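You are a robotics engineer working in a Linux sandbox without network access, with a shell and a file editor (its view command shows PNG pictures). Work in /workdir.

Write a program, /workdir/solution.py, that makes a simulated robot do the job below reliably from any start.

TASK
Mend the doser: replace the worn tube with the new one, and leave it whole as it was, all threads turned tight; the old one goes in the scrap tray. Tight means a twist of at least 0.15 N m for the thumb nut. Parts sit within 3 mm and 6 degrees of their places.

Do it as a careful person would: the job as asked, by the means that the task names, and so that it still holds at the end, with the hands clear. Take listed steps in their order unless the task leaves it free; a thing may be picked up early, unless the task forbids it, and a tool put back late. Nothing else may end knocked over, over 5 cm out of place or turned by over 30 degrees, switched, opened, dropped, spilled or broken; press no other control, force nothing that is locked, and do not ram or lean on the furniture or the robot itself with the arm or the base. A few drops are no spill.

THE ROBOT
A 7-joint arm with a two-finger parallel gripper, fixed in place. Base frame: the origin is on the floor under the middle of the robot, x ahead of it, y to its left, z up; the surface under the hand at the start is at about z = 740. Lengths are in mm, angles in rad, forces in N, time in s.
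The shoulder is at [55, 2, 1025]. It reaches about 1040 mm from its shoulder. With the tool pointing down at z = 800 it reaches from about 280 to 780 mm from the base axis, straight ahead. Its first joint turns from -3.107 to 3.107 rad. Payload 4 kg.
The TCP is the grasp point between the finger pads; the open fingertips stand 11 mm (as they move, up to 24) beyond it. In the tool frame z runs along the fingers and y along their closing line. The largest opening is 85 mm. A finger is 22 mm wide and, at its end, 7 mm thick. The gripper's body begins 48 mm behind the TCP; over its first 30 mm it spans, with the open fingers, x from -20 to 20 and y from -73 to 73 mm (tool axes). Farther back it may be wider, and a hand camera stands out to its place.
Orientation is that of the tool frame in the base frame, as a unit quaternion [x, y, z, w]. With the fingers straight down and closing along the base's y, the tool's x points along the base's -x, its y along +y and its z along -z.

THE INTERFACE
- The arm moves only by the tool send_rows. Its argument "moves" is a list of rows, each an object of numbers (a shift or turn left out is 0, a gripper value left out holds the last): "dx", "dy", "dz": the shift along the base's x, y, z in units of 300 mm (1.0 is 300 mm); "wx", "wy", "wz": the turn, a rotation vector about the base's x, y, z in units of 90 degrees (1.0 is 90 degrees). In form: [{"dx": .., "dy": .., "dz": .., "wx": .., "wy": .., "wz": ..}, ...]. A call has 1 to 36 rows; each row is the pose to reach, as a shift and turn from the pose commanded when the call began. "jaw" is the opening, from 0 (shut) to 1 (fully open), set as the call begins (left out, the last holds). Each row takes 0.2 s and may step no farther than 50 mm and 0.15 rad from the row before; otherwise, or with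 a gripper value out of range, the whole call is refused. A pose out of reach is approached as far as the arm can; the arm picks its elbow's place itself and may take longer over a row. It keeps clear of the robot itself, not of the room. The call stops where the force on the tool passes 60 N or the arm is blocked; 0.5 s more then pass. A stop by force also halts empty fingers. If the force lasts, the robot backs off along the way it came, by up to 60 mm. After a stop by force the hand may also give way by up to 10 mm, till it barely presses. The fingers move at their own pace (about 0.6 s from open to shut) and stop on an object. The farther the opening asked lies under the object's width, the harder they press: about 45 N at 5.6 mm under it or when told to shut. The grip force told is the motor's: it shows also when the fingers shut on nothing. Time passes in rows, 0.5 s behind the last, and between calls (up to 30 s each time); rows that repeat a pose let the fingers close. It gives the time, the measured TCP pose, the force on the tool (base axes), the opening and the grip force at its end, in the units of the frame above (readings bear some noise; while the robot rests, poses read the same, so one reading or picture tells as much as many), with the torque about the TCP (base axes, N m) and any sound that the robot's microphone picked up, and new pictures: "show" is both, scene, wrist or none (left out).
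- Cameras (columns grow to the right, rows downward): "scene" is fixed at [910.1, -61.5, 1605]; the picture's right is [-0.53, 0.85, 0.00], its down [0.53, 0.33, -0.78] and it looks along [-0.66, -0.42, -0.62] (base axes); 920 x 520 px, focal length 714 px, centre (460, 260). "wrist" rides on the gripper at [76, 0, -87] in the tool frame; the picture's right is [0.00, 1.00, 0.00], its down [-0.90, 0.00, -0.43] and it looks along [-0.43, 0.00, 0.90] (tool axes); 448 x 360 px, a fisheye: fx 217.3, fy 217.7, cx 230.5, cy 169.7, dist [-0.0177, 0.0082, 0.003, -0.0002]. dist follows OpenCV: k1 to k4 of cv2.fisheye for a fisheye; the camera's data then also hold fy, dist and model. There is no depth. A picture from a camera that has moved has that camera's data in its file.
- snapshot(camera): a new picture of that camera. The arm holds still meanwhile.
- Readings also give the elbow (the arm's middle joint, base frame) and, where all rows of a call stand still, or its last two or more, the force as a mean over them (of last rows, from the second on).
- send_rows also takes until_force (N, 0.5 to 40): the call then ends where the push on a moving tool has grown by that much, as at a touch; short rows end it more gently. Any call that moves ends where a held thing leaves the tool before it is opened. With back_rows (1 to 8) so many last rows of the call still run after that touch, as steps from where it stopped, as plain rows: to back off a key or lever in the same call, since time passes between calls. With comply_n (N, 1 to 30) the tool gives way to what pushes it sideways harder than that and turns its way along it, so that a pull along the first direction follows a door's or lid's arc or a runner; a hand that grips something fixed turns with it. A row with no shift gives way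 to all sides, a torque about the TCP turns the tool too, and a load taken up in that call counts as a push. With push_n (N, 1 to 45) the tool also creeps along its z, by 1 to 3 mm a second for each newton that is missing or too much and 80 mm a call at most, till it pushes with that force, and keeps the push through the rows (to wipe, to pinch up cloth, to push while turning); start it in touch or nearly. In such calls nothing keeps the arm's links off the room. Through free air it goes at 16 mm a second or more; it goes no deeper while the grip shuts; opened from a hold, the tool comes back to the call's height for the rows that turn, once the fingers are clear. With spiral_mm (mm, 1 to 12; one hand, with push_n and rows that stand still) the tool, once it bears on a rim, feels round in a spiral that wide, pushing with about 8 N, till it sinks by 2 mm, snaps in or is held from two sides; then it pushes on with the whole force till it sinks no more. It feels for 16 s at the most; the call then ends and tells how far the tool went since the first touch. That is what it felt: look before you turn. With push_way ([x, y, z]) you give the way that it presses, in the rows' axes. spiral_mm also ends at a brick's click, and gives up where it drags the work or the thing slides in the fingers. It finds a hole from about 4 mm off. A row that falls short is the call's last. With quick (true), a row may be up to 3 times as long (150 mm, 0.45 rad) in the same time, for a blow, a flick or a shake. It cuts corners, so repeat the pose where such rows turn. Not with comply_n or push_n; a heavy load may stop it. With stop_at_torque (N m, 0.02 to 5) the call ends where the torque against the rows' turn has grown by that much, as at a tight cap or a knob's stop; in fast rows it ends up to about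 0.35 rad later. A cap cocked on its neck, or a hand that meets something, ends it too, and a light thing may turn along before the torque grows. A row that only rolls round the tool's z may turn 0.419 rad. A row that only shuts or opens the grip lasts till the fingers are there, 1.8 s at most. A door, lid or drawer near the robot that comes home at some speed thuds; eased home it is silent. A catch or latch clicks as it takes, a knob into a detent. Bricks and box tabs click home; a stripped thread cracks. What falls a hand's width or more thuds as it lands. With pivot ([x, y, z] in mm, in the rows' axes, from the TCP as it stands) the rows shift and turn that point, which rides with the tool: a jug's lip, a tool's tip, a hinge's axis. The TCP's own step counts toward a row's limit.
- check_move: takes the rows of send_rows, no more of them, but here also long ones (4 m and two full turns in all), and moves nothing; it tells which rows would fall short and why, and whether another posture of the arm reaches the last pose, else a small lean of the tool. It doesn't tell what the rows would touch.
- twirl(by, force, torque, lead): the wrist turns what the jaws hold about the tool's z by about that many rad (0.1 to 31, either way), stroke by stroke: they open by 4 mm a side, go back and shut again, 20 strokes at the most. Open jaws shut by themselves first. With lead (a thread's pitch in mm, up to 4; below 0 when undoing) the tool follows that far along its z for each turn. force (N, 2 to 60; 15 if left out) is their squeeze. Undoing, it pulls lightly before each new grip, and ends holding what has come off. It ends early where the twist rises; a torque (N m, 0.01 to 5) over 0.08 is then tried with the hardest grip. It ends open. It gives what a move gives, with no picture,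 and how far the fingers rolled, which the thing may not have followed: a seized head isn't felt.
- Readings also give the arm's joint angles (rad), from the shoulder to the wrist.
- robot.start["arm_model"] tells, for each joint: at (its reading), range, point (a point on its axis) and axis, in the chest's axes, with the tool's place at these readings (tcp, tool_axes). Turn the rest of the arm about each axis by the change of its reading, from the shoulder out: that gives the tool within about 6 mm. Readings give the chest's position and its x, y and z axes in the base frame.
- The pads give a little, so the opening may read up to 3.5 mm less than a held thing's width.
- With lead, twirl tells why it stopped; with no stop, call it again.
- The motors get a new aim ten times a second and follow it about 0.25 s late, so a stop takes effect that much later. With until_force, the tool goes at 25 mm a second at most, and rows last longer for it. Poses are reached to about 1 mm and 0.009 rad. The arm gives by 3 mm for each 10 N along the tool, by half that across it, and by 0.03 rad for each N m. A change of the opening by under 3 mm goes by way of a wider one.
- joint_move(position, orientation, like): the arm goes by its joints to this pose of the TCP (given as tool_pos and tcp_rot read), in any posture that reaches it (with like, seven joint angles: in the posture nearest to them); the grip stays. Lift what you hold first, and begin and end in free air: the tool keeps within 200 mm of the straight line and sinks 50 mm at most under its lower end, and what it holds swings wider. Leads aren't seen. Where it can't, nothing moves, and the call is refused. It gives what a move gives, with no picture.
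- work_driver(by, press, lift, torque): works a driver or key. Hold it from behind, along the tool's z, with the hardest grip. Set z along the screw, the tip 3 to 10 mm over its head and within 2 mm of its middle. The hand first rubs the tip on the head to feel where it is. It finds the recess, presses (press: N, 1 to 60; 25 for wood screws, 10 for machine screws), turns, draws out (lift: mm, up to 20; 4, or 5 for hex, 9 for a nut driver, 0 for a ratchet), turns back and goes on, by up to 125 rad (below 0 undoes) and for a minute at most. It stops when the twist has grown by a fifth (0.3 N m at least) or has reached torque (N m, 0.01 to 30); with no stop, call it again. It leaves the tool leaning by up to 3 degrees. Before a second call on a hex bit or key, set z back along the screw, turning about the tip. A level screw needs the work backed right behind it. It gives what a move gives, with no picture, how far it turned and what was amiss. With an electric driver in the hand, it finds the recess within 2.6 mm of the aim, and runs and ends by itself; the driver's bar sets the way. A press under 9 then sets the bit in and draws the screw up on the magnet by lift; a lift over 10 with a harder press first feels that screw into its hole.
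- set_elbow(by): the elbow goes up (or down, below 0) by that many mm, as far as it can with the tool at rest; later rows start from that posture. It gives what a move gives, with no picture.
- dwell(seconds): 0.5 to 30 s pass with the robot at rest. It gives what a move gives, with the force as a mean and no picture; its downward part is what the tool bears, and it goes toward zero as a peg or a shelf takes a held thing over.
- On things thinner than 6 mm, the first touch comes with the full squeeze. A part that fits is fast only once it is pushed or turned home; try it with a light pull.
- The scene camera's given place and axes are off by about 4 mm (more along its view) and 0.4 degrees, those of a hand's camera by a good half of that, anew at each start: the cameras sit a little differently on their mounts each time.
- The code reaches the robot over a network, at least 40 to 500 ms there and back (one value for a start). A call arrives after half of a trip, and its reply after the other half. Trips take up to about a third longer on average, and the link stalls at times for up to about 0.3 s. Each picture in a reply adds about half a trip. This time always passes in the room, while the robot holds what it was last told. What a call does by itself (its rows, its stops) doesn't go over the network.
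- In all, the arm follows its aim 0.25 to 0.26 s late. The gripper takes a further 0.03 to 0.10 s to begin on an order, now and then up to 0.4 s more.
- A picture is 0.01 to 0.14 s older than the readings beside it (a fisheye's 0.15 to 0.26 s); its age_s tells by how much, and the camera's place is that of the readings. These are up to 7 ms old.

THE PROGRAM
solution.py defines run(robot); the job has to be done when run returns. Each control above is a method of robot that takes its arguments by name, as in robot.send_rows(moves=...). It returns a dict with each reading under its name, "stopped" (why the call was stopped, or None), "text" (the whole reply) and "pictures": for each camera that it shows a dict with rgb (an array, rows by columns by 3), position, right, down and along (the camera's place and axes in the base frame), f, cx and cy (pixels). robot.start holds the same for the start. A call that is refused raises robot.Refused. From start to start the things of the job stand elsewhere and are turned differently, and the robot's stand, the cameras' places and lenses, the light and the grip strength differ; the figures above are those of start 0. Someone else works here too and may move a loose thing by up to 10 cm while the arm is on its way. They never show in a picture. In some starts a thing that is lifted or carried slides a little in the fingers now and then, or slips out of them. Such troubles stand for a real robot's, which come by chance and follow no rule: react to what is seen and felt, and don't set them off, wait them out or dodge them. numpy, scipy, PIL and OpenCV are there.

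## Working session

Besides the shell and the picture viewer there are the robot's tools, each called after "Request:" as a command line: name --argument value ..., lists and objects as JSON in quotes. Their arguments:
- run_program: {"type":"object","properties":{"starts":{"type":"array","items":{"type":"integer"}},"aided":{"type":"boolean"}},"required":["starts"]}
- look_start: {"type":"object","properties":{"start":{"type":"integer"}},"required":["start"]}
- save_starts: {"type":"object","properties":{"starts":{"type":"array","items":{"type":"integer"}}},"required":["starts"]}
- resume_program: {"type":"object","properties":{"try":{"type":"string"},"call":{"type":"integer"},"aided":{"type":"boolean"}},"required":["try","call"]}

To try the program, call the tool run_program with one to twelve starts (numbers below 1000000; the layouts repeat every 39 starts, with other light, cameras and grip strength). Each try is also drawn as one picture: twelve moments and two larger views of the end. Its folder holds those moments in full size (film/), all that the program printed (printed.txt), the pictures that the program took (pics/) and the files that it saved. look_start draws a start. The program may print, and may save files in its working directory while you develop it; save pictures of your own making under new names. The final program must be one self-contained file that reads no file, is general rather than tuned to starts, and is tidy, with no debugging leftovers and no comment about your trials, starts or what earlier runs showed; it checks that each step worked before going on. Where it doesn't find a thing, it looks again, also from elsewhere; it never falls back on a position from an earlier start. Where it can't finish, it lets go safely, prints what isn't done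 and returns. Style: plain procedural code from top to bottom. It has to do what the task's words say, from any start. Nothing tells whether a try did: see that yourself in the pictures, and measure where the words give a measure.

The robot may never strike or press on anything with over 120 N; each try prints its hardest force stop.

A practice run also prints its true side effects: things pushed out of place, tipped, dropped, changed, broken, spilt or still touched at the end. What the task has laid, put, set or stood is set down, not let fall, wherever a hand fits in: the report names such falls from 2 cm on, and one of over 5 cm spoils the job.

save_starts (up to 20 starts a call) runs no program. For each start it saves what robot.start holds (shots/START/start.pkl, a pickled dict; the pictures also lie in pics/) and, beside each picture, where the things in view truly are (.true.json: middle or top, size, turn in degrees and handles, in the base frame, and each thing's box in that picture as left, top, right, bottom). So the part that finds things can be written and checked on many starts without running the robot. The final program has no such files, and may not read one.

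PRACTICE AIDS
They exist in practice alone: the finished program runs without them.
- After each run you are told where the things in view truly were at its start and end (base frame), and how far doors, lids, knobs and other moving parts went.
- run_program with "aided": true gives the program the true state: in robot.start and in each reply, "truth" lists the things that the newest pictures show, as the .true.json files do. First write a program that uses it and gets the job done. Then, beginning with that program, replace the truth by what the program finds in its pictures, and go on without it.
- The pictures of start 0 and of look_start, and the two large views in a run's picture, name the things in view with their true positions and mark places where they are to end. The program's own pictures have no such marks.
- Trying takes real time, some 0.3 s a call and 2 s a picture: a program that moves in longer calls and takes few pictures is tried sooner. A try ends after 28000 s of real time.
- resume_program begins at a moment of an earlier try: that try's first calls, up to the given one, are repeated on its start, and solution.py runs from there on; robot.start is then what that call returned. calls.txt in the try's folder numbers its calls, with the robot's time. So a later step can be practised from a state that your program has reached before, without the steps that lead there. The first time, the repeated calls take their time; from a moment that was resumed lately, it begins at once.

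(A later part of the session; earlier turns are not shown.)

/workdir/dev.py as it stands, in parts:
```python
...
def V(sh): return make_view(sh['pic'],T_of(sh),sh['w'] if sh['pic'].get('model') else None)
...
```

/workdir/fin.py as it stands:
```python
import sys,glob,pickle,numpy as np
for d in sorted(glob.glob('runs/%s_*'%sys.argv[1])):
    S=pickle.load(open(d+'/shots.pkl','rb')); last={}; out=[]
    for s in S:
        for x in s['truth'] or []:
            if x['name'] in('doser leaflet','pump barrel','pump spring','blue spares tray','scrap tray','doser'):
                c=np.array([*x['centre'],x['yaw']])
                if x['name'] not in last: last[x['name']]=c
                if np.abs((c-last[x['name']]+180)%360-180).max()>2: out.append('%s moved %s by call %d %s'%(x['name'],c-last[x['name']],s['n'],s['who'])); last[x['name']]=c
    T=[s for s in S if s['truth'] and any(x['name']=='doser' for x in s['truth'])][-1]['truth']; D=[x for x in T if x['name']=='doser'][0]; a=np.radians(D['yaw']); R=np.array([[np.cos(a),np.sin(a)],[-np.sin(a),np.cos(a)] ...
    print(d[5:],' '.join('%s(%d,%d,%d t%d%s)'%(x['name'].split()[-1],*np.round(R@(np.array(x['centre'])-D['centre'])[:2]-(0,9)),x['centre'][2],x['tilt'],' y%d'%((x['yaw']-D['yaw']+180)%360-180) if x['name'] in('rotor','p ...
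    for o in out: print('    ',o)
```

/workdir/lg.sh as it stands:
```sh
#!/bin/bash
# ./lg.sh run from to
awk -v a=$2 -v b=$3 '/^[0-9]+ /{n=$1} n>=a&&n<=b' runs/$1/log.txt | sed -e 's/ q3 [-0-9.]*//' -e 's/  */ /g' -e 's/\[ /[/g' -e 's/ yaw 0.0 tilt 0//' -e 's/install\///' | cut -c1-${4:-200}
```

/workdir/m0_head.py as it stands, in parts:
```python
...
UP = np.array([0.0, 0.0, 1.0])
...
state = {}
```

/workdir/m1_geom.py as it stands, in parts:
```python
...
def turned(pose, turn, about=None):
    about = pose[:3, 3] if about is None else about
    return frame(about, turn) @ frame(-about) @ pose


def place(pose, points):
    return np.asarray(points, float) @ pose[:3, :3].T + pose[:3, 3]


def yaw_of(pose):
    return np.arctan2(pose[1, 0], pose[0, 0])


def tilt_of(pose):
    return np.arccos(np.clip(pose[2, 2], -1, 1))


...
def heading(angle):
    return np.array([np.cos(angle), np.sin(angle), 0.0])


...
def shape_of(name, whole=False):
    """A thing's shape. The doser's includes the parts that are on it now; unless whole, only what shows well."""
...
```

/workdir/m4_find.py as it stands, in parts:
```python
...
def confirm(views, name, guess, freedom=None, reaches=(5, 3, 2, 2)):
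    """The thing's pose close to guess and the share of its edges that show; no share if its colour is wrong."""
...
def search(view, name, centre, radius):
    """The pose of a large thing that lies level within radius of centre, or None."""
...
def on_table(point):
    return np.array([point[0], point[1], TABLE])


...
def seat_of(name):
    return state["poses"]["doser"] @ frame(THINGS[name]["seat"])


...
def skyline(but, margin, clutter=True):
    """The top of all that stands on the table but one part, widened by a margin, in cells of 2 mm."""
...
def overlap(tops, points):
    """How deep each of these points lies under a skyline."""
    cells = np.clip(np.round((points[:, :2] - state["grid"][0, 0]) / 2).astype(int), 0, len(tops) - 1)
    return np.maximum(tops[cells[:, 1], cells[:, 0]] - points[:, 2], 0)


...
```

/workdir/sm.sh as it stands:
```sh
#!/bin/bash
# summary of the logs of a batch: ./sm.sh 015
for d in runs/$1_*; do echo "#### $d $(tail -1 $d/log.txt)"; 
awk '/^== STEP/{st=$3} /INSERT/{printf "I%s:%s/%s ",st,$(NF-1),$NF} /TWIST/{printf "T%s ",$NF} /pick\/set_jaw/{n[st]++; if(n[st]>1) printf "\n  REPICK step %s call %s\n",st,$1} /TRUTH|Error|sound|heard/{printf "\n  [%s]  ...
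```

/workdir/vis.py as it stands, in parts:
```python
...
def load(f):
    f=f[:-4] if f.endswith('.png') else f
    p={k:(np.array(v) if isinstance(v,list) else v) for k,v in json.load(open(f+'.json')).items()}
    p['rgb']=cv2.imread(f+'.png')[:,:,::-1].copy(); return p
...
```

```bash
cd /workdir && ./sm.sh 019 && python3 fin.py 019
```

```text
#### runs/019_start305 real 1833
I6:0/2.2 I7:0/0.1 I8:0/17.0 I8:1/16.9 I8:2/17.0 I8:3/-0.3 I9:0/-0.0 I10:0/-0.3 T-0.11] I11:0/-0.2 T-0.02] 
#### runs/019_start306 real 1800
I6:0/8.8 I6:1/9.1 I6:2/21.1 I6:3/0.2 
  [7]    TRUTH [('roller', [304.0, -485.0, 749.0], 117.0, 0), ('roller', [221.0, -540.0, 749.0], 112.0, 0)]
  [7]    TRUTH [('roller', [304.0, -485.0, 749.0], 117.0, 0), ('roller', [221.0, -540.0, 749.0], 112.0, 0)]
I7:0/-0.2 I8:0/-0.4 
  [9] 217 install/insert/approach/travel t792 [392.8, -508.2, 884.8] F [-1  0  1] w 0.0 q3 0.3 q7 -0.1 stopped in row 11: the held thing left the tool; the commanded pose is now the measured one ['heard: thud']
  [9] 217 install/insert/approach/travel t792 [392.8, -508.2, 884.8] F [-1  0  1] w 0.0 q3 0.3 q7 -0.1 stopped in row 11: the held thing left the tool; the commanded pose is now the measured one ['heard: thud']
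  [9]    TRUTH [('pump cover', [334.0, -436.0, 762.0], -156.0, 8)]
  [9]    TRUTH [('pump cover', [334.0, -436.0, 762.0], -156.0, 8)]
  REPICK step 9 call 232
I9:0/0.3 I10:0/-0.7 T0.05] I11:0/-0.6 T-0.07] 
#### runs/019_start309 real 1848
  [2] 68 park/set_down/touch_down/feel t547 [340.6, -316.9, 794.1] F [0 0 0] w 0.2 q3 0.3 q7 0.3 stopped in row 20: the held thing left the tool; the commanded pose is now the measured one 
  [2]    TRUTH [('pump cover', [340.0, -317.0, 752.0], -150.0, 0)]
  [2]    TRUTH [('pump cover', [340.0, -317.0, 752.0], -150.0, 0)]
  REPICK step 2 call 83
I6:0/8.8 I6:1/22.3 I6:2/8.9 I6:3/8.7 I6:4/23.3 I6:5/8.6 I6:6/8.8 I6:7/22.3 I6:8/0.1 I7:0/-0.3 I8:0/0.0 I9:0/0.4 I10:0/-0.3 T0.0] I11:0/-0.6 T-0.02] 
#### runs/019_start310 real 1841
  REPICK step 6 call 160
I6:0/7.5 I6:1/-1.0 I7:0/-0.5 I8:0/-0.1 I9:0/0.3 I10:0/-0.6 T-0.03] I11:0/-0.8 T0.01] 
#### runs/019_start316 real 1699
I6:0/0.9 I7:0/0.0 I8:0/-0.7 I9:0/0.5 I10:0/-1.0 T0.03] I11:0/-1.4 T-0.02] 
#### runs/019_start317 real 1868
I6:0/-0.8 I7:0/0.4 I8:0/0.0 I9:0/0.3 I10:0/-0.5 T0.08] I11:0/-0.4 T-0.02] 
#### runs/019_start334 real 1892
I6:0/-0.2 I7:0/0.4 I8:0/0.1 I9:0/0.3 I10:0/-0.4 T-0.06] I11:0/-0.1 T0.06] 
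#### runs/019_start335 real 1767
  REPICK step 6 call 149
I6:0/-0.6 I7:0/-0.4 I8:0/-0.1 I9:0/0.2 I10:0/-0.4 T-0.19] I11:0/-0.3 T0.0] 
019_start305 tube(0,-17,800 t0 y0) rotor(1,0,800 t0 y-1) cover(1,0,826 t0 y0) roller(-20,0,802 t0) roller(21,0,802 t0) nut(-59,0,827 t0) nut(60,-1,827 t0)
019_start306 tube(0,-17,800 t0 y1) rotor(0,0,800 t0 y5) cover(-1,1,826 t0 y0) roller(-20,-2,802 t0) roller(22,2,802 t0) nut(-60,0,827 t0) nut(60,1,827 t0)
     doser moved [-8.  4.  0.  2.] by call 283 install/look
019_start309 tube(-1,-17,800 t0 y0) rotor(0,-1,800 t0 y3) cover(0,-1,826 t0 y0) roller(-21,-1,802 t0) roller(20,1,802 t0) nut(-60,-1,827 t0) nut(59,0,827 t0)
019_start310 tube(0,-17,800 t0 y0) rotor(0,0,800 t0 y1) cover(0,0,826 t0 y0) roller(-20,0,802 t0) roller(21,0,802 t0) nut(-60,0,827 t0) nut(60,0,827 t0)
019_start316 tube(-1,-17,800 t0 y0) rotor(0,0,800 t0 y-1) cover(1,-1,826 t0 y0) roller(-20,1,802 t0) roller(21,-1,802 t0) nut(-60,0,827 t0) nut(60,0,827 t0)
019_start317 tube(-1,-17,800 t0 y0) rotor(0,0,800 t0 y0) cover(1,0,826 t0 y0) roller(-20,0,802 t0) roller(21,0,802 t0) nut(-60,0,827 t0) nut(60,0,827 t0)
019_start334 tube(0,-17,800 t0 y0) rotor(1,0,800 t0 y-2) cover(1,0,826 t0 y0) roller(-21,0,802 t0) roller(21,-1,802 t0) nut(-59,0,827 t0) nut(61,0,827 t0)
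019_start335 tube(0,-17,800 t0 y-1) rotor(1,-1,800 t0 y0) cover(1,0,826 t0 y0) roller(-20,0,802 t0) roller(22,-1,802 t0) nut(-59,0,827 t0) nut(60,0,827 t0)
```

```bash
cd /workdir && ./lg.sh 019_start306 250 284 190 | grep -v 'aim'
```

```text
250 insert/approach/travel t849 [390.4, -589.9, 869.6] F [-1 -1 0] w 24.1 q7 1.8 
251 insert/approach/look wrist
 fit doser 0.63 [449. -578.3 740. ] d [0.1 0.5 0. ] [0. 0. -0.1] err [-0. 1.7 0. ] yaw -4.8 tilt 0
 fit first nut 0.80 [390.5 -589. 841.7] d [-0. -0. -0.5] [0. -0. -0.] err [-0.5 1. -0.3] yaw 0.0 tilt 1
252 insert t851 [390.4, -591.0, 859.6] F [-1 -1 2] w 24.1 q7 1.8 
253 insert/lower t854 [390.0, -591.0, 851.3] F [1 -2 1] w 23.7 q7 1.8 stopped in row 11: force 
INSERT first nut 0 -0.7
254 tighten/twirl t918 [389.7, -590.4, 848.3] F [1 1 0] w 37.2 q7 -2.7 ['fingers rolled: 17.279', 'strokes: 6']
255 tighten/twirl t977 [389.5, -590.3, 846.2] F [0 0 0] w 37.2 q7 -2.7 ['fingers rolled: 12.566', 'strokes: 5']
256 tighten/twirl t1029 [389.6, -590.5, 846.6] F [0 0 1] w 37.2 q7 -0.8 the twist at the wrist rose to the torque asked for ['fingers rolled: 8.308', 'strokes: 5']
257 tighten/set_jaw t1030 [389.5, -590.5, 846.6] F [-2 1 0] w 24.1 q7 -0.8 
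258 tighten t1031 [389.5, -590.5, 846.6] F [-2 0 0] w 24.1 q7 -0.8 stopped in row 3: the torque grew by the amount asked; the commanded pose is now the measured one 
TWIST [-0.11, 0.01, 0.05]
259 let_go/set_jaw t1032 [389.5, -590.4, 846.5] F [0 0 0] w 40.3 q7 -0.8 
260 let_go t1033 [389.5, -589.9, 875.7] F [1 0 0] w 40.3 q7 -0.8 
261 look wrist
 fit doser 0.69 [446.9 -577.3 740. ] d [-2.1 1. 0. ] [0. 0. -0.3] err [-1.1 2.7 0. ] yaw -4.1 tilt 0
 fit first nut 0.79 [388.2 -588.5 817.4] d [0.2 0.2 -0.6] [0. 0. 0.] err [-0.8 2.5 -0.6]
== STEP 11 second nut install after call 261
262 pick/reach_for/set_jaw t1034 [390.0, -590.1, 876.3] F [0 0 -1] w 40.3 q7 -0.8 
263 pick/reach_for/approach/travel t1038 [405.7, -432.1, 804.0] F [0 0 0] w 40.3 q7 0.0 
264 pick/reach_for/approach/look wrist
 fit second nut 0.88 [406.5 -432.7 740. ] d [0.2 0.5 0. ] [0. 0. 2.4] err [0.5 1.3 0. ]
265 pick/reach_for/feel t1039 [406.7, -433.8, 790.2] F [0 0 0] w 40.3 q7 0.0 
266 pick/reach_for/feel t1042 [406.1, -434.0, 767.4] F [0 0 0] w 40.3 q7 0.1 
267 pick/set_jaw t1043 [406.1, -434.1, 767.6] F [0 0 1] w 23.9 q7 0.1 
268 pick/look wrist
 fit second nut 0.96 [406.5 -433. 740. ] d [0.7 -0.2 -0. ] [-0. 0. -0.] err [0.4 0.9 -0. ]
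269 pick t1045 [407.1, -434.6, 782.2] F [0 -1 0] w 23.9 q7 0.1 
270 insert/approach/travel t1049 [506.1, -567.1, 869.4] F [0 0 1] w 23.9 q7 1.8 
271 insert/approach/look wrist
 fit doser 0.64 [448.5 -578.2 740. ] d [1.7 -0.9 0. ] [0. 0. -0.3] err [0.5 1.8 0. ] yaw -4.4 tilt 0
 fit second nut 0.86 [506.5 -566.4 841.4] d [0.1 0.1 -0.4] [-0. -0. 0.] err [0.4 0.7 -0.6] yaw 0.0 tilt 1
272 insert t1051 [506.9, -568.2, 860.1] F [-1 0 0] w 23.9 q7 1.8 
273 insert/lower t1053 [508.1, -567.7, 855.1] F [-1 -1 0] w 23.9 q7 1.8 stopped in row 8: force 
274 insert/lower t1055 [507.6, -567.7, 853.8] F [-1 -1 0] w 23.9 q7 1.8 stopped in row 6: force 
275 insert/lower t1056 [507.2, -568.0, 851.4] F [0 -2 1] w 23.9 q7 1.8 
INSERT second nut 0 -0.6
276 tighten/twirl t1120 [507.2, -566.4, 851.0] F [0 0 -1] w 37.2 q7 -2.7 ['fingers rolled: 17.104', 'strokes: 6']
277 tighten/twirl t1192 [508.7, -567.4, 850.3] F [0 0 0] w 37.2 q7 -2.5 ['fingers rolled: 15.708', 'strokes: 6']
278 tighten/twirl t1232 [499.7, -564.2, 850.7] F [0 0 0] w 37.2 q7 -0.7 the twist at the wrist rose to the torque asked for ['fingers rolled: 5.323', 'strokes: 4']
279 tighten/set_jaw t1233 [499.5, -564.2, 850.7] F [-1 0 0] w 24.3 q7 -0.7 
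280 tighten t1235 [499.4, -564.3, 850.7] F [1 0 -1] w 24.3 q7 -0.7 stopped in row 4: the torque grew by the amount asked; the commanded pose is now the measured one 
TWIST [-0.05, -0.09, -0.07]
281 let_go/set_jaw t1236 [499.4, -564.3, 850.7] F [0 -1 0] w 40.5 q7 -0.7 
282 let_go t1238 [499.6, -562.9, 881.1] F [1 0 0] w 40.5 q7 -0.7 
283 look wrist
 fit doser 0.32 [447.5 -576.8 740. ] d [-1. 1.4 0. ] [0. 0. -1.5] err [6.5 0.2 0. ] yaw -8.0 tilt 0
 fit doser 0.73 [440.8 -576.2 740. ] d [0.6 0.4 0. ] [0. 0. 0.4] err [-0.2 0.8 0. ] yaw -4.6 tilt 0
 fit second nut 0.90 [499.4 -563.4 817.9] d [-0. -0.1 -0.1] [0. 0. 0.] err [0.4 0.6 -0.1]
284 withdraw t1247 [498.7, -562.9, 1040.1] F [-1 0 0] w 40.5 q7 -0.7 
real 1800
```

```bash
cd /workdir && grep STEP runs/019_start309/log.txt | sed -n 7,8p; cat ins.py | head -30; python3 ins.py 019 tube
```

```text
== STEP 6 new tube install after call 145
== STEP 7 first roller install after call 205
import sys,re,glob,pickle,numpy as np
# for each insertion attempt: true offset of the part from its seat (doser axes) at the last stop, and the height reached
for d in sorted(glob.glob('runs/%s_*'%sys.argv[1])):
    S={s['n']:s for s in pickle.load(open(d+'/shots.pkl','rb'))}; out=[]; ref=None
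    for l in open(d+'/log.txt'):
        m=re.match(r'(\d+) (\S+)',l)
        if m and m.group(2).endswith('approach/look') and 'pick' not in l: ref=S[int(m.group(1))]
        if m and 'insert/' in l and '[' in l: p=np.array(eval(re.search(r'\[[^\]]*\]',l).group(0)))
        if l.startswith('INSERT') and sys.argv[2] in l:
            T=ref['truth']; D=[x for x in T if x['name']=='rotor'][0]; a=np.radians(D['yaw'] if 'roller' in l else [x for x in T if x['name']=='doser'][0]['yaw']); R=np.array([[np.cos(a),np.sin(a)],[-np.sin(a),np.cos(a)]])
            x=max([x for x in T if sys.argv[2] in x['name']],key=lambda x:x['centre'][2]); o=R@(x['centre']+p-ref['p']-D['centre'])[:2]
            o=o+(0,17.5) if 'tube' in l else (o*np.sign(o[0])-((21 if 'roller' in l else 60),0))
            out.append('%s(%.1f,%.1f)%s'%('| ' if l.split()[-2]=='0' else '',*o,l.split()[-1]))
    print(d[-3:],' '.join(out))
305 | (1.1,0.4)2.2
306 | (1.8,1.2)8.8 (2.1,-0.2)9.1 (2.0,1.4)21.1 (1.0,1.1)0.2
309 | (1.9,-0.8)8.8 (3.1,-0.7)22.3 (2.1,0.3)8.9 (1.2,-1.6)8.7 (3.0,-1.8)23.3 (0.9,-0.2)8.6 (0.7,-0.8)8.8 (2.3,2.6)22.3 (-0.3,0.1)0.1
310 | (-1.0,-0.3)7.5 (-0.7,-0.8)-1.0
316 | (-0.8,0.2)0.9
317 | (0.8,0.1)-0.8
334 | (-1.3,0.1)-0.2
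335 | (-0.2,-0.6)-0.6
```

```bash
cd /workdir && ./lg.sh 019_start309 146 205 170 | grep -v 'aim' | cut -c1-150
```

```text
146 pick/reach_for/set_jaw t681 [568.0, -309.9, 804.1] F [-1 0 0] w 28.1 q7 1.2 
147 pick/reach_for/approach/travel t686 [257.3, -624.3, 805.9] F [0 0 0] w 28.1 q7 0.1 
148 pick/reach_for/approach/look wrist
 fit new tube 0.52 [253.6 -625.9 740.5] d [-3.3 -1.4 0.5] [1.2 -2.6 -0. ] err [-3.2 7.1 -2.1] yaw 0.3 tilt 0
 fit new tube 0.91 [255.2 -632.7 743.3] d [-0.2 -0.6 3.3] [0.6 0.1 -2.7] err [-1.3 -0.2 0.2] yaw 0.3 tilt 0
149 pick/reach_for/feel t689 [255.6, -632.6, 795.6] F [0 1 0] w 28.1 q7 0.1 
150 pick/reach_for/feel t692 [255.6, -632.6, 771.5] F [0 0 0] w 28.1 q7 0.1 
151 pick/set_jaw t693 [255.6, -632.6, 772.3] F [0 -1 1] w 12.0 q7 0.1 
152 pick/look wrist
 fit new tube 0.65 [255.1 -632.7 743.6] d [-0.4 0.1 0. ] [0.1 0.3 0.1] err [-1.4 -0.1 0.5] yaw 0.5 tilt 0
153 pick t696 [255.5, -632.4, 800.1] F [1 0 0] w 12.0 q7 0.1 
154 insert/approach/travel t700 [472.3, -470.6, 856.4] F [0 0 0] w 12.0 q7 -1.9 
155 insert/approach/look wrist
 fit doser 0.58 [477.6 -526.6 740. ] d [-0.1 1.2 0. ] [0. 0. 0.2] err [-1.4 0.4 0. ] yaw -0.4 tilt 0
 fit new tube 0.73 [471.4 -470.8 827.2] d [0. 0.1 0. ] [-0.3 -0.7 0.3] err [0.4 0.4 -0.6] yaw 1.0 tilt 1
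156 insert t702 [470.7, -468.3, 847.8] F [0 0 0] w 12.0 q7 -1.9 
157 insert/lower t705 [471.5, -468.3, 835.0] F [2 1 -1] w 12.0 q7 -1.8 stopped in row 14: force 
158 insert/lower t708 [471.6, -468.6, 827.6] F [2 1 0] w 12.0 q7 -1.8 stopped in row 12: force 
159 insert/lower t710 [471.5, -468.6, 827.7] F [2 1 0] w 12.0 q7 -1.8 stopped in row 6: force 
INSERT new tube 0 8.8
160 insert t711 [470.6, -469.4, 846.6] F [0 0 0] w 12.0 q7 -1.9 
161 insert t712 [470.3, -467.9, 846.7] F [1 1 0] w 12.0 q7 -1.9 
162 insert/lower t715 [470.5, -468.3, 841.1] F [0 0 1] w 12.0 q7 -1.8 stopped in row 8: force 
163 insert/lower t716 [470.0, -468.7, 841.6] F [0 0 2] w 12.0 q7 -1.8 stopped in row 5: force 
164 insert/lower t718 [470.3, -468.8, 841.2] F [1 0 1] w 12.0 q7 -1.9 stopped in row 5: force 
INSERT new tube 1 22.3
165 insert t719 [470.3, -468.6, 846.9] F [1 -1 0] w 12.0 q7 -1.9 
166 insert t720 [471.0, -470.3, 847.4] F [0 0 -1] w 12.0 q7 -1.9 
167 insert/lower t723 [471.3, -469.9, 835.4] F [2 1 0] w 12.0 q7 -1.8 stopped in row 14: force 
168 insert/lower t727 [471.4, -469.6, 827.8] F [2 0 0] w 12.0 q7 -1.8 stopped in row 13: force 
169 insert/lower t728 [471.4, -469.7, 827.8] F [2 0 1] w 12.0 q7 -1.8 stopped in row 5: force 
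INSERT new tube 2 8.9
170 insert t730 [469.6, -470.2, 846.7] F [1 1 0] w 12.0 q7 -1.8 
171 insert/approach/travel t731 [470.5, -469.7, 857.2] F [-1 0 0] w 12.0 q7 -1.8 
172 insert/approach/look wrist
 fit doser 0.55 [477.6 -526. 740. ] d [0. 0.6 0. ] [0. 0. 0.4] err [-1.4 1. 0. ] yaw -0.0 tilt 0
 fit new tube 0.76 [470.3 -470. 827.7] d [-0.2 0.1 0.2] [0.2 0. 0.2] err [0.3 0.3 -0.8] yaw 0.2 tilt 0
173 insert t733 [471.4, -467.2, 846.3] F [0 0 0] w 12.0 q7 -1.8 
174 insert/lower t738 [471.2, -467.9, 827.5] F [-1 0 0] w 12.0 q7 -1.8 stopped in row 22: force 
175 insert/lower t740 [471.2, -467.9, 827.5] F [1 0 1] w 12.0 q7 -1.8 stopped in row 5: force 
176 insert/lower t741 [471.3, -467.8, 827.4] F [1 -1 1] w 12.0 q7 -1.8 stopped in row 6: force 
INSERT new tube 3 8.7
177 insert t743 [471.3, -467.8, 846.5] F [0 0 0] w 12.0 q7 -1.9 
178 insert t744 [469.1, -468.9, 846.5] F [0 0 0] w 12.0 q7 -1.8 
179 insert/lower t746 [469.6, -467.7, 842.1] F [0 0 0] w 12.0 q7 -1.8 stopped in row 9: force 
180 insert/lower t748 [469.4, -467.9, 842.2] F [0 0 1] w 12.0 q7 -1.8 stopped in row 4: force 
181 insert/lower t749 [469.5, -467.8, 842.0] F [1 0 1] w 12.0 q7 -1.9 stopped in row 6: force 
INSERT new tube 4 23.3
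182 insert t750 [469.3, -467.7, 846.2] F [0 0 1] w 12.0 q7 -1.9 
183 insert t751 [471.9, -469.3, 846.1] F [0 -1 -1] w 12.0 q7 -1.9 
184 insert/lower t756 [471.8, -469.3, 827.2] F [1 1 0] w 12.0 q7 -1.8 stopped in row 22: force 
185 insert/lower t758 [471.7, -469.2, 827.3] F [0 0 1] w 12.0 q7 -1.8 stopped in row 5: force 
186 insert/lower t760 [471.8, -469.2, 827.3] F [-2 1 1] w 12.0 q7 -1.8 stopped in row 6: force 
INSERT new tube 5 8.6
187 insert t761 [472.4, -469.4, 847.1] F [0 0 0] w 12.0 q7 -1.9 
188 insert/approach/travel t763 [469.6, -468.1, 856.4] F [0 0 1] w 12.0 q7 -1.9 
189 insert/approach/look wrist
 fit doser 0.68 [477.6 -526.7 740. ] d [-0.1 -0.6 0. ] [0. 0. -0.5] err [-1.4 0.3 0. ] yaw -0.6 tilt 0
 fit new tube 0.72 [469.1 -468.4 827.8] d [-0. -0. 0.4] [-0. 0.1 -0.1] err [-0.2 0.8 0.1] yaw 0.8 tilt 0
190 insert t764 [470.8, -467.3, 845.0] F [0 1 0] w 12.0 q7 -1.9 
191 insert/lower t769 [472.1, -468.2, 827.3] F [0 0 0] w 12.0 q7 -1.9 stopped in row 23: force 
192 insert/lower t771 [471.9, -468.1, 827.3] F [0 -1 1] w 12.0 q7 -1.9 stopped in row 6: force 
193 insert/lower t773 [472.0, -468.0, 827.1] F [1 0 0] w 12.0 q7 -1.9 stopped in row 5: force 
INSERT new tube 6 8.8
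194 insert t774 [471.6, -468.0, 846.2] F [0 0 0] w 12.0 q7 -1.9 
195 insert t775 [470.8, -471.8, 845.8] F [0 -2 0] w 12.0 q7 -1.9 
196 insert/lower t778 [471.8, -470.7, 840.5] F [1 1 1] w 12.0 q7 -1.9 stopped in row 9: force 
197 insert/lower t779 [471.6, -470.8, 840.5] F [0 1 1] w 12.0 q7 -1.9 stopped in row 4: force 
198 insert/lower t781 [470.8, -471.5, 840.6] F [1 0 3] w 12.0 q7 -1.9 stopped in row 6: force 
INSERT new tube 7 22.3
199 insert t782 [470.8, -471.5, 845.3] F [0 0 0] w 12.0 q7 -1.9 
200 insert t783 [473.7, -468.7, 845.7] F [0 1 0] w 12.0 q7 -1.9 
201 insert/lower t788 [473.0, -468.3, 826.8] F [-1 0 0] w 12.0 q7 -1.9 stopped in row 21: force 
202 insert/lower t791 [473.1, -468.8, 818.4] F [-1 0 1] w 12.0 q7 -1.9 stopped in row 12: force 
INSERT new tube 8 0.1
203 let_go/set_jaw t792 [473.1, -468.8, 818.3] F [0 1 0] w 28.1 q7 -1.9 
204 let_go t794 [473.2, -468.6, 848.9] F [0 0 0] w 28.1 q7 -1.9 
205 look wrist
 fit doser 0.60 [478.6 -527.3 740. ] d [1. -0.6 0. ] [0. 0. -0.] err [-0.4 -0.3 0. ] yaw -0.6 tilt 0
 fit new tube 0.79 [472.6 -469.8 789.2] d [0.5 -0.1 -0.8] [0. 0. 0.1] err [0.1 0.5 -0.3] yaw 0.5 tilt 0
== STEP 7 first roller install after call 205
```

```bash
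cd /workdir && for n in 015 016 018; do python3 ins.py $n tube; done; ./lg.sh 019_start306 150 185 170 | grep -v 'aim' | grep -v 'insert' | cut -c1-170 | head -40
```

```text
199 | (-0.9,1.6)7.5 (-1.0,1.0)-1.0
200 | (0.4,0.4)-0.8
206 
212 | (-0.3,0.5)7.6 (1.4,0.4)7.9 (-0.4,0.1)-1.1
215 | (-1.3,0.7)7.3 (-0.1,0.6)0.2
217 | (-0.4,0.3)8.5 (0.9,0.4)1.2
218 | (1.3,0.3)0.6
227 | (-2.2,0.6)21.3 (-0.5,0.1)-0.8
234 | (0.3,0.2)-0.4
243 | (0.6,0.5)-0.5
245 | (0.9,-0.4)8.2 (0.3,0.1)-0.5
246 | (-0.4,1.4)7.7 (0.5,1.4)1.1
259 | (-1.6,0.3)-1.3
267 | (1.4,0.0)-0.8
270 | (1.4,0.7)2.3 (0.6,0.4)5.8 (0.6,1.4)5.5 (-0.0,2.1)16.8 (0.8,1.9)5.1 (-1.6,2.5)18.3 (1.4,0.2)4.2 (2.0,0.6)4.5 (-0.7,-0.5)16.6 (2.0,0.5)2.4 (0.8,1.5)3.2 (1.1,0.2)2.6 | (0.5,-0.7)0.5
271 | (1.4,-0.3)-2.2
235 | (0.4,-0.0)-0.6
236 | (-0.2,-0.4)-0.8
237 | (0.6,-0.5)-0.8
 fit doser 0.63 [448.4 -578. 740. ] d [-0.4 0.3 0. ] [0. 0. -0.2] err [-0.6 1. 0. ] yaw -1.7 tilt 0
 fit new tube 0.76 [436.6 -521.3 827.7] d [-0.2 -0. 0.2] [0.8 0.1 0.3] err [0.8 2.7 -0.3] yaw 0.9 tilt 1
INSERT new tube 3 0.2
156 let_go/set_jaw t686 [437.3, -521.6, 817.3] F [0 0 0] w 27.9 q7 -1.6 
157 let_go t687 [437.6, -521.3, 846.7] F [0 0 1] w 27.9 q7 -1.6 
158 look wrist
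 fit doser 0.72 [448.8 -578.1 740. ] d [0.4 -0. 0. ] [0. 0. -0.2] err [-0.2 0.9 0. ] yaw -1.8 tilt 0
 fit new tube 0.72 [437.8 -521.1 789.6] d [0.3 0. -0.4] [0. 0. 0.] err [0.5 1.6 0.1] yaw 0.2 tilt 0
== STEP 7 first roller install after call 158
159 pick/reach_for/set_jaw t688 [437.8, -521.3, 846.5] F [0 0 -1] w 32.2 q7 -1.6 
160 pick/reach_for/approach/travel t692 [261.3, -502.9, 807.4] F [1 0 0] w 32.2 q7 -0.4 
161 pick/reach_for/approach/look wrist
 fit first roller 0.08 [264.4 -498.7 740. ] d [1.3 2.5 0. ] [0. 0. -0.] COLOUR [-0.01 -0.01 0.11] err [-39.6 -13.7 0.5]
 fit first roller 0.17 [267.7 -504.3 740. ] d [-0.5 -3. 0. ] [0. 0. 0.] COLOUR [-0.01 -0.02 0.11] err [-36.3 -19.3 0.5]
 fit first roller 0.13 [264.2 -497.1 740. ] d [-1.7 -0.1 0. ] [0. 0. 0.] COLOUR [-0.01 -0.02 0.11] err [-39.8 -12.1 0.5]
 fit first roller 0.08 [262.8 -496.4 740. ] d [1.7 0.3 0. ] [0. 0. -0.] COLOUR [-0.01 -0.02 0.11] err [-41.2 -11.4 0.5]
 fit first roller 0.08 [259.2 -500.9 740. ] d [1. -0.4 0. ] [0. 0. -0.] COLOUR [-0.01 -0.02 0.1 ] err [-44.8 -15.9 0.5]
 fit first roller 0.07 [258.7 -503.8 740. ] d [-1.2 1.2 0. ] [0. 0. -0.] COLOUR [-0.01 -0.02 0.1 ] err [-45.3 -18.8 0.5]
 fit first roller 0.10 [267.2 -504.7 740. ] d [2.6 1.4 0. ] [0. 0. -0.] COLOUR [-0.01 -0.02 0.11] err [-36.8 -19.7 0.5]
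162 pick/reach_for/approach/find_again/look wrist
 TRUTH [('roller', [304.0, -485.0, 749.0], 117.0, 0), ('roller', [221.0, -540.0, 749.0], 112.0, 0)]
163 pick/reach_for/approach/find_again/look scene
 TRUTH [('roller', [304.0, -485.0, 749.0], 117.0, 0), ('roller', [221.0, -540.0, 749.0], 112.0, 0)]
164 pick/reach_for/approach/find_again/find_again/find_round/survey/set_jaw t694 [261.4, -502.8, 807.3] F [0 -1 0] w 85.3 q7 -0.4 
165 pick/reach_for/approach/find_again/find_again/find_round/survey/travel t698 [264.5, -501.4, 1039.7] F [-1 0 -1] w 85.3 q7 -1.4 
166 pick/reach_for/approach/find_again/find_again/find_round/survey/look wrist
167 pick/reach_for/approach/find_again/find_again/find_round/survey/travel t702 [263.6, -502.2, 1040.0] F [0 0 -1] w 85.3 q7 0.2 
168 pick/reach_for/approach/find_again/find_again/find_round/survey/look wrist
169 pick/reach_for/approach/find_again/find_again/find_round/survey/travel t707 [262.3, -501.4, 1040.5] F [-1 0 -1] w 85.3 q7 1.8 
170 pick/reach_for/approach/find_again/find_again/find_round/survey/look wrist
171 pick/reach_for/approach/find_again/find_again/find_round/look scene
patches [(0.51, [218.0, -539.0, 740.0]), (0.04, [287.0, -923.0, 740.0]), (0.04, [308.0, -905.0, 740.0])]
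172 pick/reach_for/approach/find_again/find_again/find_round/side_views/travel t716 [198.6, -535.9, 937.8] F [0 0 0] w 85.3 q7 -1.6 
173 pick/reach_for/approach/find_again/find_again/find_round/side_views/travel t718 [198.5, -534.2, 867.2] F [0 0 0] w 85.3 q7 -1.6 
174 pick/reach_for/approach/find_again/find_again/find_round/side_views/look wrist
175 pick/reach_for/approach/find_again/find_again/find_round/side_views/travel t721 [209.6, -558.7, 870.8] F [0 -1 0] w 85.3 q7 -0.4 
176 pick/reach_for/approach/find_again/find_again/find_round/side_views/look wrist
patches [(0.43, [224.0, -542.0, 740.0])]
 STANCE 0.87 [221. -539. 741.] tilt 1 err [0.5 1.2 1. ]
177 pick/reach_for/approach/set_jaw t724 [209.6, -558.6, 870.9] F [0 0 1] w 32.6 q7 -0.4 Traceback (most recent call last):
  File "/workdir/ins.py", line 10, in <module>
    T=ref['truth']; D=[x for x in T if x['name']=='rotor'][0]; a=np.radians(D['yaw'] if 'roller' in l else [x for x in T if x['name']=='doser'][0]['yaw']); R=np.array([[np.cos(a),np.sin(a)],[-np.sin(a),np.cos(a)]])
                      ~~~~~~~~~~~~~~~~~~~~~~~~~~~~~~~~~~~~^^^
IndexError: list index out of range
```

```bash
cd /workdir && cat > t.py <<'E'
from dev import *
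EP=pickle.load(open('ep.pkl','rb'))
for i,(run,name,st,E,x) in enumerate(EP):
    if name in ('cover',) or 'tube' in name:
        D=st['poses']['doser']
        print(i,run,name,E[0]['n'],len(E),x and (place(np.linalg.inv(D),x['centre']).round(),round((x['yaw']-np.degrees(yaw_of(D)))%180),x['tilt']))
E
python3 t.py; grep -h "fit cover" runs/019_start3{05,10,16,17}/log.txt | cut -c1-110
```

```text
3 235 cover 225 5 (array([-119., -183.,   12.]), 40, 0)
6 235 new tube 523 5 (array([110., 141.,  18.]), 15, 4)
9 235 cover 702 5 (array([-1.,  1., 86.]), 0, 1)
22 237 new tube 208 5 (array([  1., -16.,  60.]), 179, 0)
24 237 cover 316 5 (array([-0.,  1., 86.]), 0, 0)
29 240 cover 246 5 None
35 241 cover 262 5 (array([  -4., -152.,   15.]), 3, 152)
36 241 worn tube 351 5 (array([-178.,  -14.,   33.]), 4, 22)
37 241 new tube 389 5 (array([162.,   7.,  18.]), 137, 10)
39 241 cover 506 5 (array([  12., -150.,   12.]), 7, 180)
42 242 cover 96 5 (array([-237., -240.,   12.]), 34, 0)
44 242 worn tube 313 5 (array([-231.,   20.,   14.]), 35, 0)
46 242 cover 635 5 (array([-235., -235.,   12.]), 35, 0)
54 244 new tube 420 5 (array([224., 103.,  14.]), 13, 0)
56 244 cover 548 5 (array([-0.,  5., 98.]), 0, 16)
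57 244 cover 578 5 (array([-0.,  6., 98.]), 0, 17)
58 244 cover 762 5 (array([ 197., -123.,   12.]), 176, 0)
64 247 cover 185 5 None
65 247 worn tube 251 5 None
67 247 cover 434 5 (array([-229.,  -45.,   12.]), 19, 0)
     fit cover 0.82 [469.1 459.3 814. ] d [ 0.1 -0.1  0. ] [0. 0. 0.]  err [ 0.1 -0.7  0. ] yaw -0.2 tilt 0
     fit cover 0.72 [470.1 460.5 814.1] d [0.3 1.3 0.1] [0.1 0.2 0.4]  err [ 0.2 -0.5  0.1] yaw 0.0 tilt 0
     fit cover 0.79 [569.9   8.4 848.8] d [ 0.1 -0.1 -0.1] [-0.  -0.3 -0.1]  err [ 0.9 -0.7 -0.2] yaw -0.5 til
     fit cover 0.94 [573.1   9.8 740. ] d [2.  0.1 0. ] [0.  0.  0.2]  err [ 0.1 -1.2  0. ] yaw -0.3 tilt 0
     fit cover 0.95 [573.8  10.5 740. ] d [0.7 0.7 0. ] [0.  0.  0.2]  err [ 0.8 -0.5  0. ] yaw -0.2 tilt 0
     fit cover 0.87 [574.1   9.7 740.2] d [-0.1 -0.6  0. ] [-0.1 -0.5 -0. ]  err [ 0.1 -1.4  0.2] yaw -0.4 til
     fit cover 0.78 [470.6 457.5 841.9] d [-0.1 -0.  -0.1] [-0.1  0.1  0. ]  err [ 0.6 -0.6 -0.1] yaw -0.0 til
     fit cover 0.83 [468.8 459.2 814.1] d [-0.6  0.3  0.1] [0.  0.  0.2]  err [ 0.8 -0.8  0.1] yaw -0.0 tilt 0
     fit cover 0.79 [  92.2 -600.2  814. ] d [0.  0.1 0. ] [0. 0. 0.]  err [ 0.2 -1.2  0. ] yaw 0.0 tilt 0
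     fit cover 0.81 [  91.6 -600.2  813.9] d [ 0.5  0.4 -0.2] [ 0.  -0.5  0.1]  err [ 0.8 -1.2 -0.1] yaw 0.1 t
     fit cover 0.91 [ 318.8 -508.7  847.8] d [-0.1 -0.  -0. ] [-0.3  0.2  0. ]  err [ 0.8 -0.8 -0.2] yaw 0.1 t
     fit cover 0.91 [ 319.4 -510.5  740. ] d [-0.3 -0.9  0. ] [ 0.   0.  -0.4]  err [ 0.4 -0.5  0. ] yaw -0.3 
     fit cover 0.93 [ 319.5 -510.6  740. ] d [ 0.1 -0.1  0. ] [0.  0.  0.1]  err [ 0.5 -0.6  0. ] yaw -0.3 til
     fit cover 0.70 [ 319.1 -509.2  739.8] d [-1.6  1.4 -0.1] [0.3 0.6 0. ]  err [-1.  -1.2 -0.2] yaw -0.4 til
     fit cover 0.86 [  93.1 -599.7  845. ] d [ 0.  -0.4  0.1] [-0.5 -0.4  0.2]  err [ 0.1 -0.8  0. ] yaw 0.1 t
     fit cover 0.76 [  91.2 -600.6  813.7] d [-0.2 -0.9 -0.3] [ 0.  0. -0.]  err [ 0.2 -0.6 -0.3] yaw -0.1 til
     fit cover 0.86 [ 104.  -560.5  814. ] d [0.2 0.2 0. ] [0. 0. 0.]  err [-0.   0.5  0. ] yaw 0.2 tilt 0
     fit cover 0.79 [ 103.2 -559.7  814. ] d [ 0.1  0.5 -0.2] [ 0.4 -0.2  0.1]  err [-0.7  0.3 -0. ] yaw -0.1 
     fit cover 0.95 [ 330.7 -495.1  850.5] d [-0.   0.2 -0.1] [-0.5  0.1  0. ]  err [-1.3  0.8  0.5] yaw 0.6 t
     fit cover 0.92 [ 332.  -495.4  740. ] d [ 0.4 -0.5  0. ] [0.  0.  0.2]  err [-1.  -0.4  0. ] yaw 0.1 tilt
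     fit cover 0.89 [ 331.8 -494.6  740. ] d [-0.3  0.9  0. ] [ 0.  0. -0.]  err [-1.2  0.4  0. ] yaw 0.1 tilt
     fit cover 0.73 [ 332.4 -493.6  739.4] d [ 0.1  0.4 -0.7] [-1.4  1.4 -0.7]  err [-0.7  1.  -0.6] yaw -0.7 
     fit cover 0.80 [ 101.6 -561.3  842.2] d [-0.7  0.2  0.7] [ 1.3 -2.   0.8]  err [-0.   0.4  0.2] yaw 0.7 t
     fit cover 0.86 [ 103.3 -559.7  814.4] d [-0.4  1.   0.4] [ 0.   0.  -0.2]  err [-0.7  0.3  0.4] yaw -0.0 
     fit cover 0.74 [452.  -29.8 814. ] d [-0.2  0.   0. ] [0. 0. 0.]  err [-0.   0.2 -0. ] yaw 0.1 tilt 0
     fit cover 0.82 [451.7 -29.4 813.9] d [ 0.2 -0.   0.2] [ 0.4  0.  -0.1]  err [-0.4 -0.4 -0.1] yaw 0.2 tilt
     fit cover 0.87 [336.6 198.4 848.6] d [-0.   0.   0.1] [-0.2  0.   0. ]  err [-0.3 -0.6 -0.4] yaw 0.3 tilt
     fit cover 0.90 [338.  197.2 740. ] d [ 0.3 -0.9  0. ] [ 0.  0. -0.]  err [-0.   0.2  0. ] yaw 0.3 tilt 0
     fit cover 0.94 [337.8 197.  740. ] d [-0.2 -0.2  0. ] [ 0.   0.  -0.3]  err [-0.2 -0.   0. ] yaw -0.0 til
     fit cover 0.92 [338.1 196.4 740.1] d [ 0.3 -0.1  0.1] [ 0.  -0.2  0.5]  err [-0.9 -0.6  0.1] yaw 0.3 tilt
     fit cover 0.86 [450.3 -28.7 841.5] d [0.1 0.2 0.1] [ 0.1 -0.  -0.1]  err [-0.7  0.3  0.5] yaw -0.0 tilt 0
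     fit cover 0.78 [452.7 -30.5 814.3] d [ 0.8 -0.7  0.3] [0.  0.  0.1]  err [-0.3 -0.5  0.3] yaw 0.1 tilt 0
```

```bash
cd /workdir && cat > tf.py <<'E'
from dev import *
import time,sys
EP=pickle.load(open('ep.pkl','rb'))
def sunk(name,pose,known):
    pts=np.array([(x,y,(b+t)/2) for x,y,_,_,b,t,_ in shape_of(name)['samples']])
    return np.mean(overlap(known,place(pose,pts))>3)
def flat2(views,name,centre):
    known=skyline(name,0,clutter=False); out=[]
    def add(tag,g,fr,re):
        p,s=confirm(views,name,g,fr,re); out.append((tag,p,s,sunk(name,p,known)))
    add('seat',seat_of(name),(4,4,6,.1,.1,.1),(8,5,3,2,2))
    for view in views:
        if (pose:=search(view,name,centre,260)) is not None: add('lev',pose,(4,4,6,.1,.1,.1),(8,5,3,2,2))
    if max(o[2]-o[3] for o in out)>0.75: return out
    leans = [np.zeros(3)] + [heading(way) * tilt for way in np.radians(np.arange(0, 360, 45)) for tilt in (0.35, 0.7)]
    for middle in centre + np.outer((25, 55, 85), UP):
        for lean in leans:
            leant = dict(views[1], given=turned(views[1]["given"], -lean, middle))
            if (pose := search(leant, name, middle, 110)) is not None:
                add('lean',turned(pose, lean, middle), (8, 8, 15, 0.2, 0.2, 0.1), (9, 6, 4, 3, 2, 2))
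    return out
for i,(run,name,st,E,x) in enumerate(EP):
    if name=='cover' or 'tube' in name:
        state.update(st); views=[V(s) for s in E[2:5]]; t0=time.time()
        R=flat2(views,name,on_table(state['poses'][name][:3,3]))
        mid=(0,0,12) if name=='cover' else (0,40,10.5)
        print(i,name,x and x['tilt'],'%.0fs'%(time.time()-t0),' | '.join('%s %.2f s%.2f e%s t%.0f'%(t,s,k,x and round(np.linalg.norm(place(p,mid)-x['centre'])),np.degrees(tilt_of(p))) for t,p,s,k in sorted(R,key=lambda r:-r[2])[:5]),flush=True)
E
timeout 570 python3 tf.py
```

```text
3 cover 0 3s lev 0.90 s0.00 e2 t0 | lev 0.90 s0.00 e2 t0 | lev 0.90 s0.00 e2 t0 | seat 0.39 s0.11 e225 t2
6 new tube 4 3s lev 0.99 s0.00 e3 t4 | lev 0.99 s0.00 e3 t4 | lev 0.99 s0.00 e3 t4 | seat 0.53 s0.00 e196 t3
9 cover 1 41s lean 0.71 s0.04 e3 t3 | lean 0.70 s0.04 e3 t3 | lean 0.70 s0.04 e3 t3 | seat 0.70 s0.04 e3 t3 | lean 0.53 s0.09 e2 t6
22 new tube 0 3s seat 0.81 s0.00 e3 t1
24 cover 0 35s seat 0.67 s0.03 e3 t3 | lean 0.57 s0.55 e60 t43 | lean 0.56 s0.14 e18 t18 | lean 0.54 s0.08 e3 t14 | lev 0.52 s0.85 e71 t12
29 cover None 3s lev 0.95 s0.00 eNone t0 | lev 0.95 s0.00 eNone t0 | lev 0.95 s0.00 eNone t0 | seat 0.48 s0.10 eNone t14
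35 cover 152 33s lean 0.73 s0.30 e5 t9 | lean 0.72 s0.30 e5 t9 | lev 0.67 s0.00 e4 t4 | lev 0.67 s0.00 e4 t4 | lev 0.66 s0.00 e3 t3
36 worn tube 22 4s lev 0.76 s0.00 e2 t18 | seat 0.00 s0.23 e173 t4
37 new tube 10 3s lev 0.88 s0.00 e2 t8 | seat 0.51 s0.00 e168 t7
39 cover 180 31s lev 0.56 s0.65 e148 t10 | lean 0.52 s0.37 e195 t22 | lean 0.50 s0.27 e195 t22 | lean 0.49 s0.28 e167 t22 | lean 0.49 s0.55 e164 t40
42 cover 0 2s lev 0.79 s0.00 e1 t1 | lev 0.79 s0.00 e1 t1 | lev 0.79 s0.00 e1 t1 | seat 0.00 s0.06 e343 t11
44 worn tube 0 30s lev 0.63 s0.00 e2 t3 | lean 0.63 s0.00 e2 t5 | seat 0.00 s0.28 e232 t2 | lev 0.00 s0.00 e246 t6
46 cover 0 3s lev 0.77 s0.00 e1 t0 | lev 0.77 s0.00 e1 t0 | lev 0.77 s0.00 e1 t0 | seat 0.00 s0.07 e341 t10
54 new tube 0 3s lev 0.98 s0.00 e1 t1 | lev 0.98 s0.00 e1 t1 | lev 0.97 s0.00 e1 t1 | seat 0.46 s0.00 e257 t3
56 cover 16 34s lean 0.72 s0.10 e41 t1 | lean 0.70 s0.00 e1 t21 | lean 0.70 s0.00 e1 t21 | seat 0.57 s0.04 e7 t15 | lean 0.54 s0.51 e67 t38
57 cover 17 30s lean 0.69 s0.00 e0 t22 | lean 0.69 s0.00 e0 t22 | lean 0.64 s0.17 e42 t3 | lean 0.54 s0.35 e50 t25 | lean 0.53 s0.76 e58 t30
58 cover 0 3s lev 0.96 s0.04 e1 t0 | lev 0.96 s0.04 e1 t0 | lev 0.96 s0.04 e1 t0 | seat 0.00 s0.01 e239 t7
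64 cover None 33s lean 0.94 s0.00 eNone t20 | lean 0.94 s0.00 eNone t20 | lean 0.94 s0.00 eNone t20 | lean 0.94 s0.00 eNone t20 | lean 0.94 s0.00 eNone t20
65 worn tube None 35s lean 0.78 s0.00 eNone t14 | lean 0.78 s0.00 eNone t14 | lean 0.75 s0.00 eNone t16 | lean 0.74 s0.00 eNone t16 | lev 0.73 s0.00 eNone t13
67 cover 0 3s lev 0.90 s0.00 e2 t0 | lev 0.90 s0.00 e2 t0 | lev 0.90 s0.00 e2 t0 | seat 0.00 s0.07 e241 t14
```

```bash
cd /workdir && grep -hE "^[0-9]+ pick t.*stopped" runs/01[5689]_*/log.txt | cut -c1-170 | head; for k in "new tube" cover roller nut; do echo -n "$k: "; for d in runs/01[569]_*; do grep -A3 -E "^[0-9]+ install/look" $d/log.txt | grep -E "fit (first |second )?$k" | grep -oE " [01]\.[0-9][0-9] " | tr -d ' ' ; done | sort | head -12 | tr '\n' ' '; echo; done; cat ts.py ed.py
```

```text
new tube: 0.69 0.72 0.73 0.73 0.76 0.77 0.77 0.77 0.78 0.78 0.78 0.79 
cover: 0.73 0.75 0.75 0.76 0.76 0.77 0.78 0.78 0.78 0.78 0.79 0.79 
roller: 0.68 0.71 0.71 0.72 0.73 0.73 0.73 0.73 0.73 0.74 0.74 0.75 
nut: 0.68 0.71 0.72 0.74 0.75 0.76 0.76 0.78 0.78 0.79 0.79 0.79 
from dev import *
import sys,time
ims=[];out=[]
for k,(run,name,st,E,x) in enumerate(pickle.load(open('ep.pkl','rb'))):
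    if name not in ROUND or not x or k in (7,13,50,51,52,34,61): continue
    state.update(st); c=np.array(x['centre'])
    sv=[s for s in E if 'side_views' in s['who']]; pairs=[sv[i:i+2] for i in range(0,len(sv),2)]
    pairs=[p for p in pairs if all(np.linalg.norm(s['p'][:2]-c[:2])<38 for s in p)]
    if not pairs: out.append('%d -'%k); continue
    P=patches([V(s) for s in E[2:6]],name); p=min(P,key=lambda p:np.linalg.norm(p+UP*10-c))
    views=[V(s) for s in pairs[0]]; pose,share=best_stance(views,name,p)
    out.append('%d t%d:%.0f s%.2f e%.0f'%(k,x['tilt'],np.degrees(tilt_of(pose)),share,np.linalg.norm(place(pose,(0,0,9))-c)))
    for v in views:
        sc=np.linalg.norm(camera_pose(v)[:3,3]-c)/75
        ims.append(lab(overlay(v,[(shape_of(name),pose)],sc,(128,128)) if len(sys.argv)>1 else cv2.resize(cv2.getRectSubPix(gam(v),(int(128/sc),)*2,tuple(map(float,project(v,c)))),(128,128),interpolation=cv2.INTER_CUBIC),'%d t%d'%(k,x['tilt'])))
print(' | '.join(out)); grid(ims,12)
if len(sys.argv)>2:
  out=[]
  for k,(run,name,st,E,x) in enumerate(pickle.load(open('ep.pkl','rb'))):
    if k not in (14,15,21,28,31,43,55,66,30): continue
    state.update(st); sv=[s for s in E if 'side_views' in s['who']]; P=patches([V(s) for s in E[2:6]],name)
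    for i in range(0,min(8,len(sv)),2):
        at=place(T_of(sv[i]),(-20,0,0)); p=min(P,key=lambda p:np.linalg.norm(p[:2]-at[:2]))
        if x and np.linalg.norm(p[:2]-x['centre'][:2])<30: continue
        pose,s=best_stance([V(s) for s in sv[i:i+2]],name,p); out.append('%d:%.2f'%(k,s)+(str(place(np.linalg.inv(state['poses']['doser']),pose[:3,3]).round()) if s>0.45 else ''))
  print('false:',*out)
def sub(f,*pairs):
    s=open(f).read()
    for a,b in zip(pairs[::2],pairs[1::2]):
        assert s.count(a)==1,(f,a,s.count(a)); s=s.replace(a,b)
    open(f,'w').write(s)
def put(f,text):
    """replace top-level functions by name"""
    import re
    s=open(f).read()
    for fn in re.split(r'\n\n\n(?=def )',text.strip('\n')):
        name=re.match(r'def (\w+)',fn).group(1)
        m=re.search(r'^def %s\(.*?(?=\n\n\n|\n*\Z)'%name,s,re.S|re.M)
        if m: s=s[:m.start()]+fn+s[m.end():]; at=m.start()+len(fn)
        else: s=s[:at]+'\n\n\n'+fn+s[at:]; at+=3+len(fn)
    open(f,'w').write(s)
```

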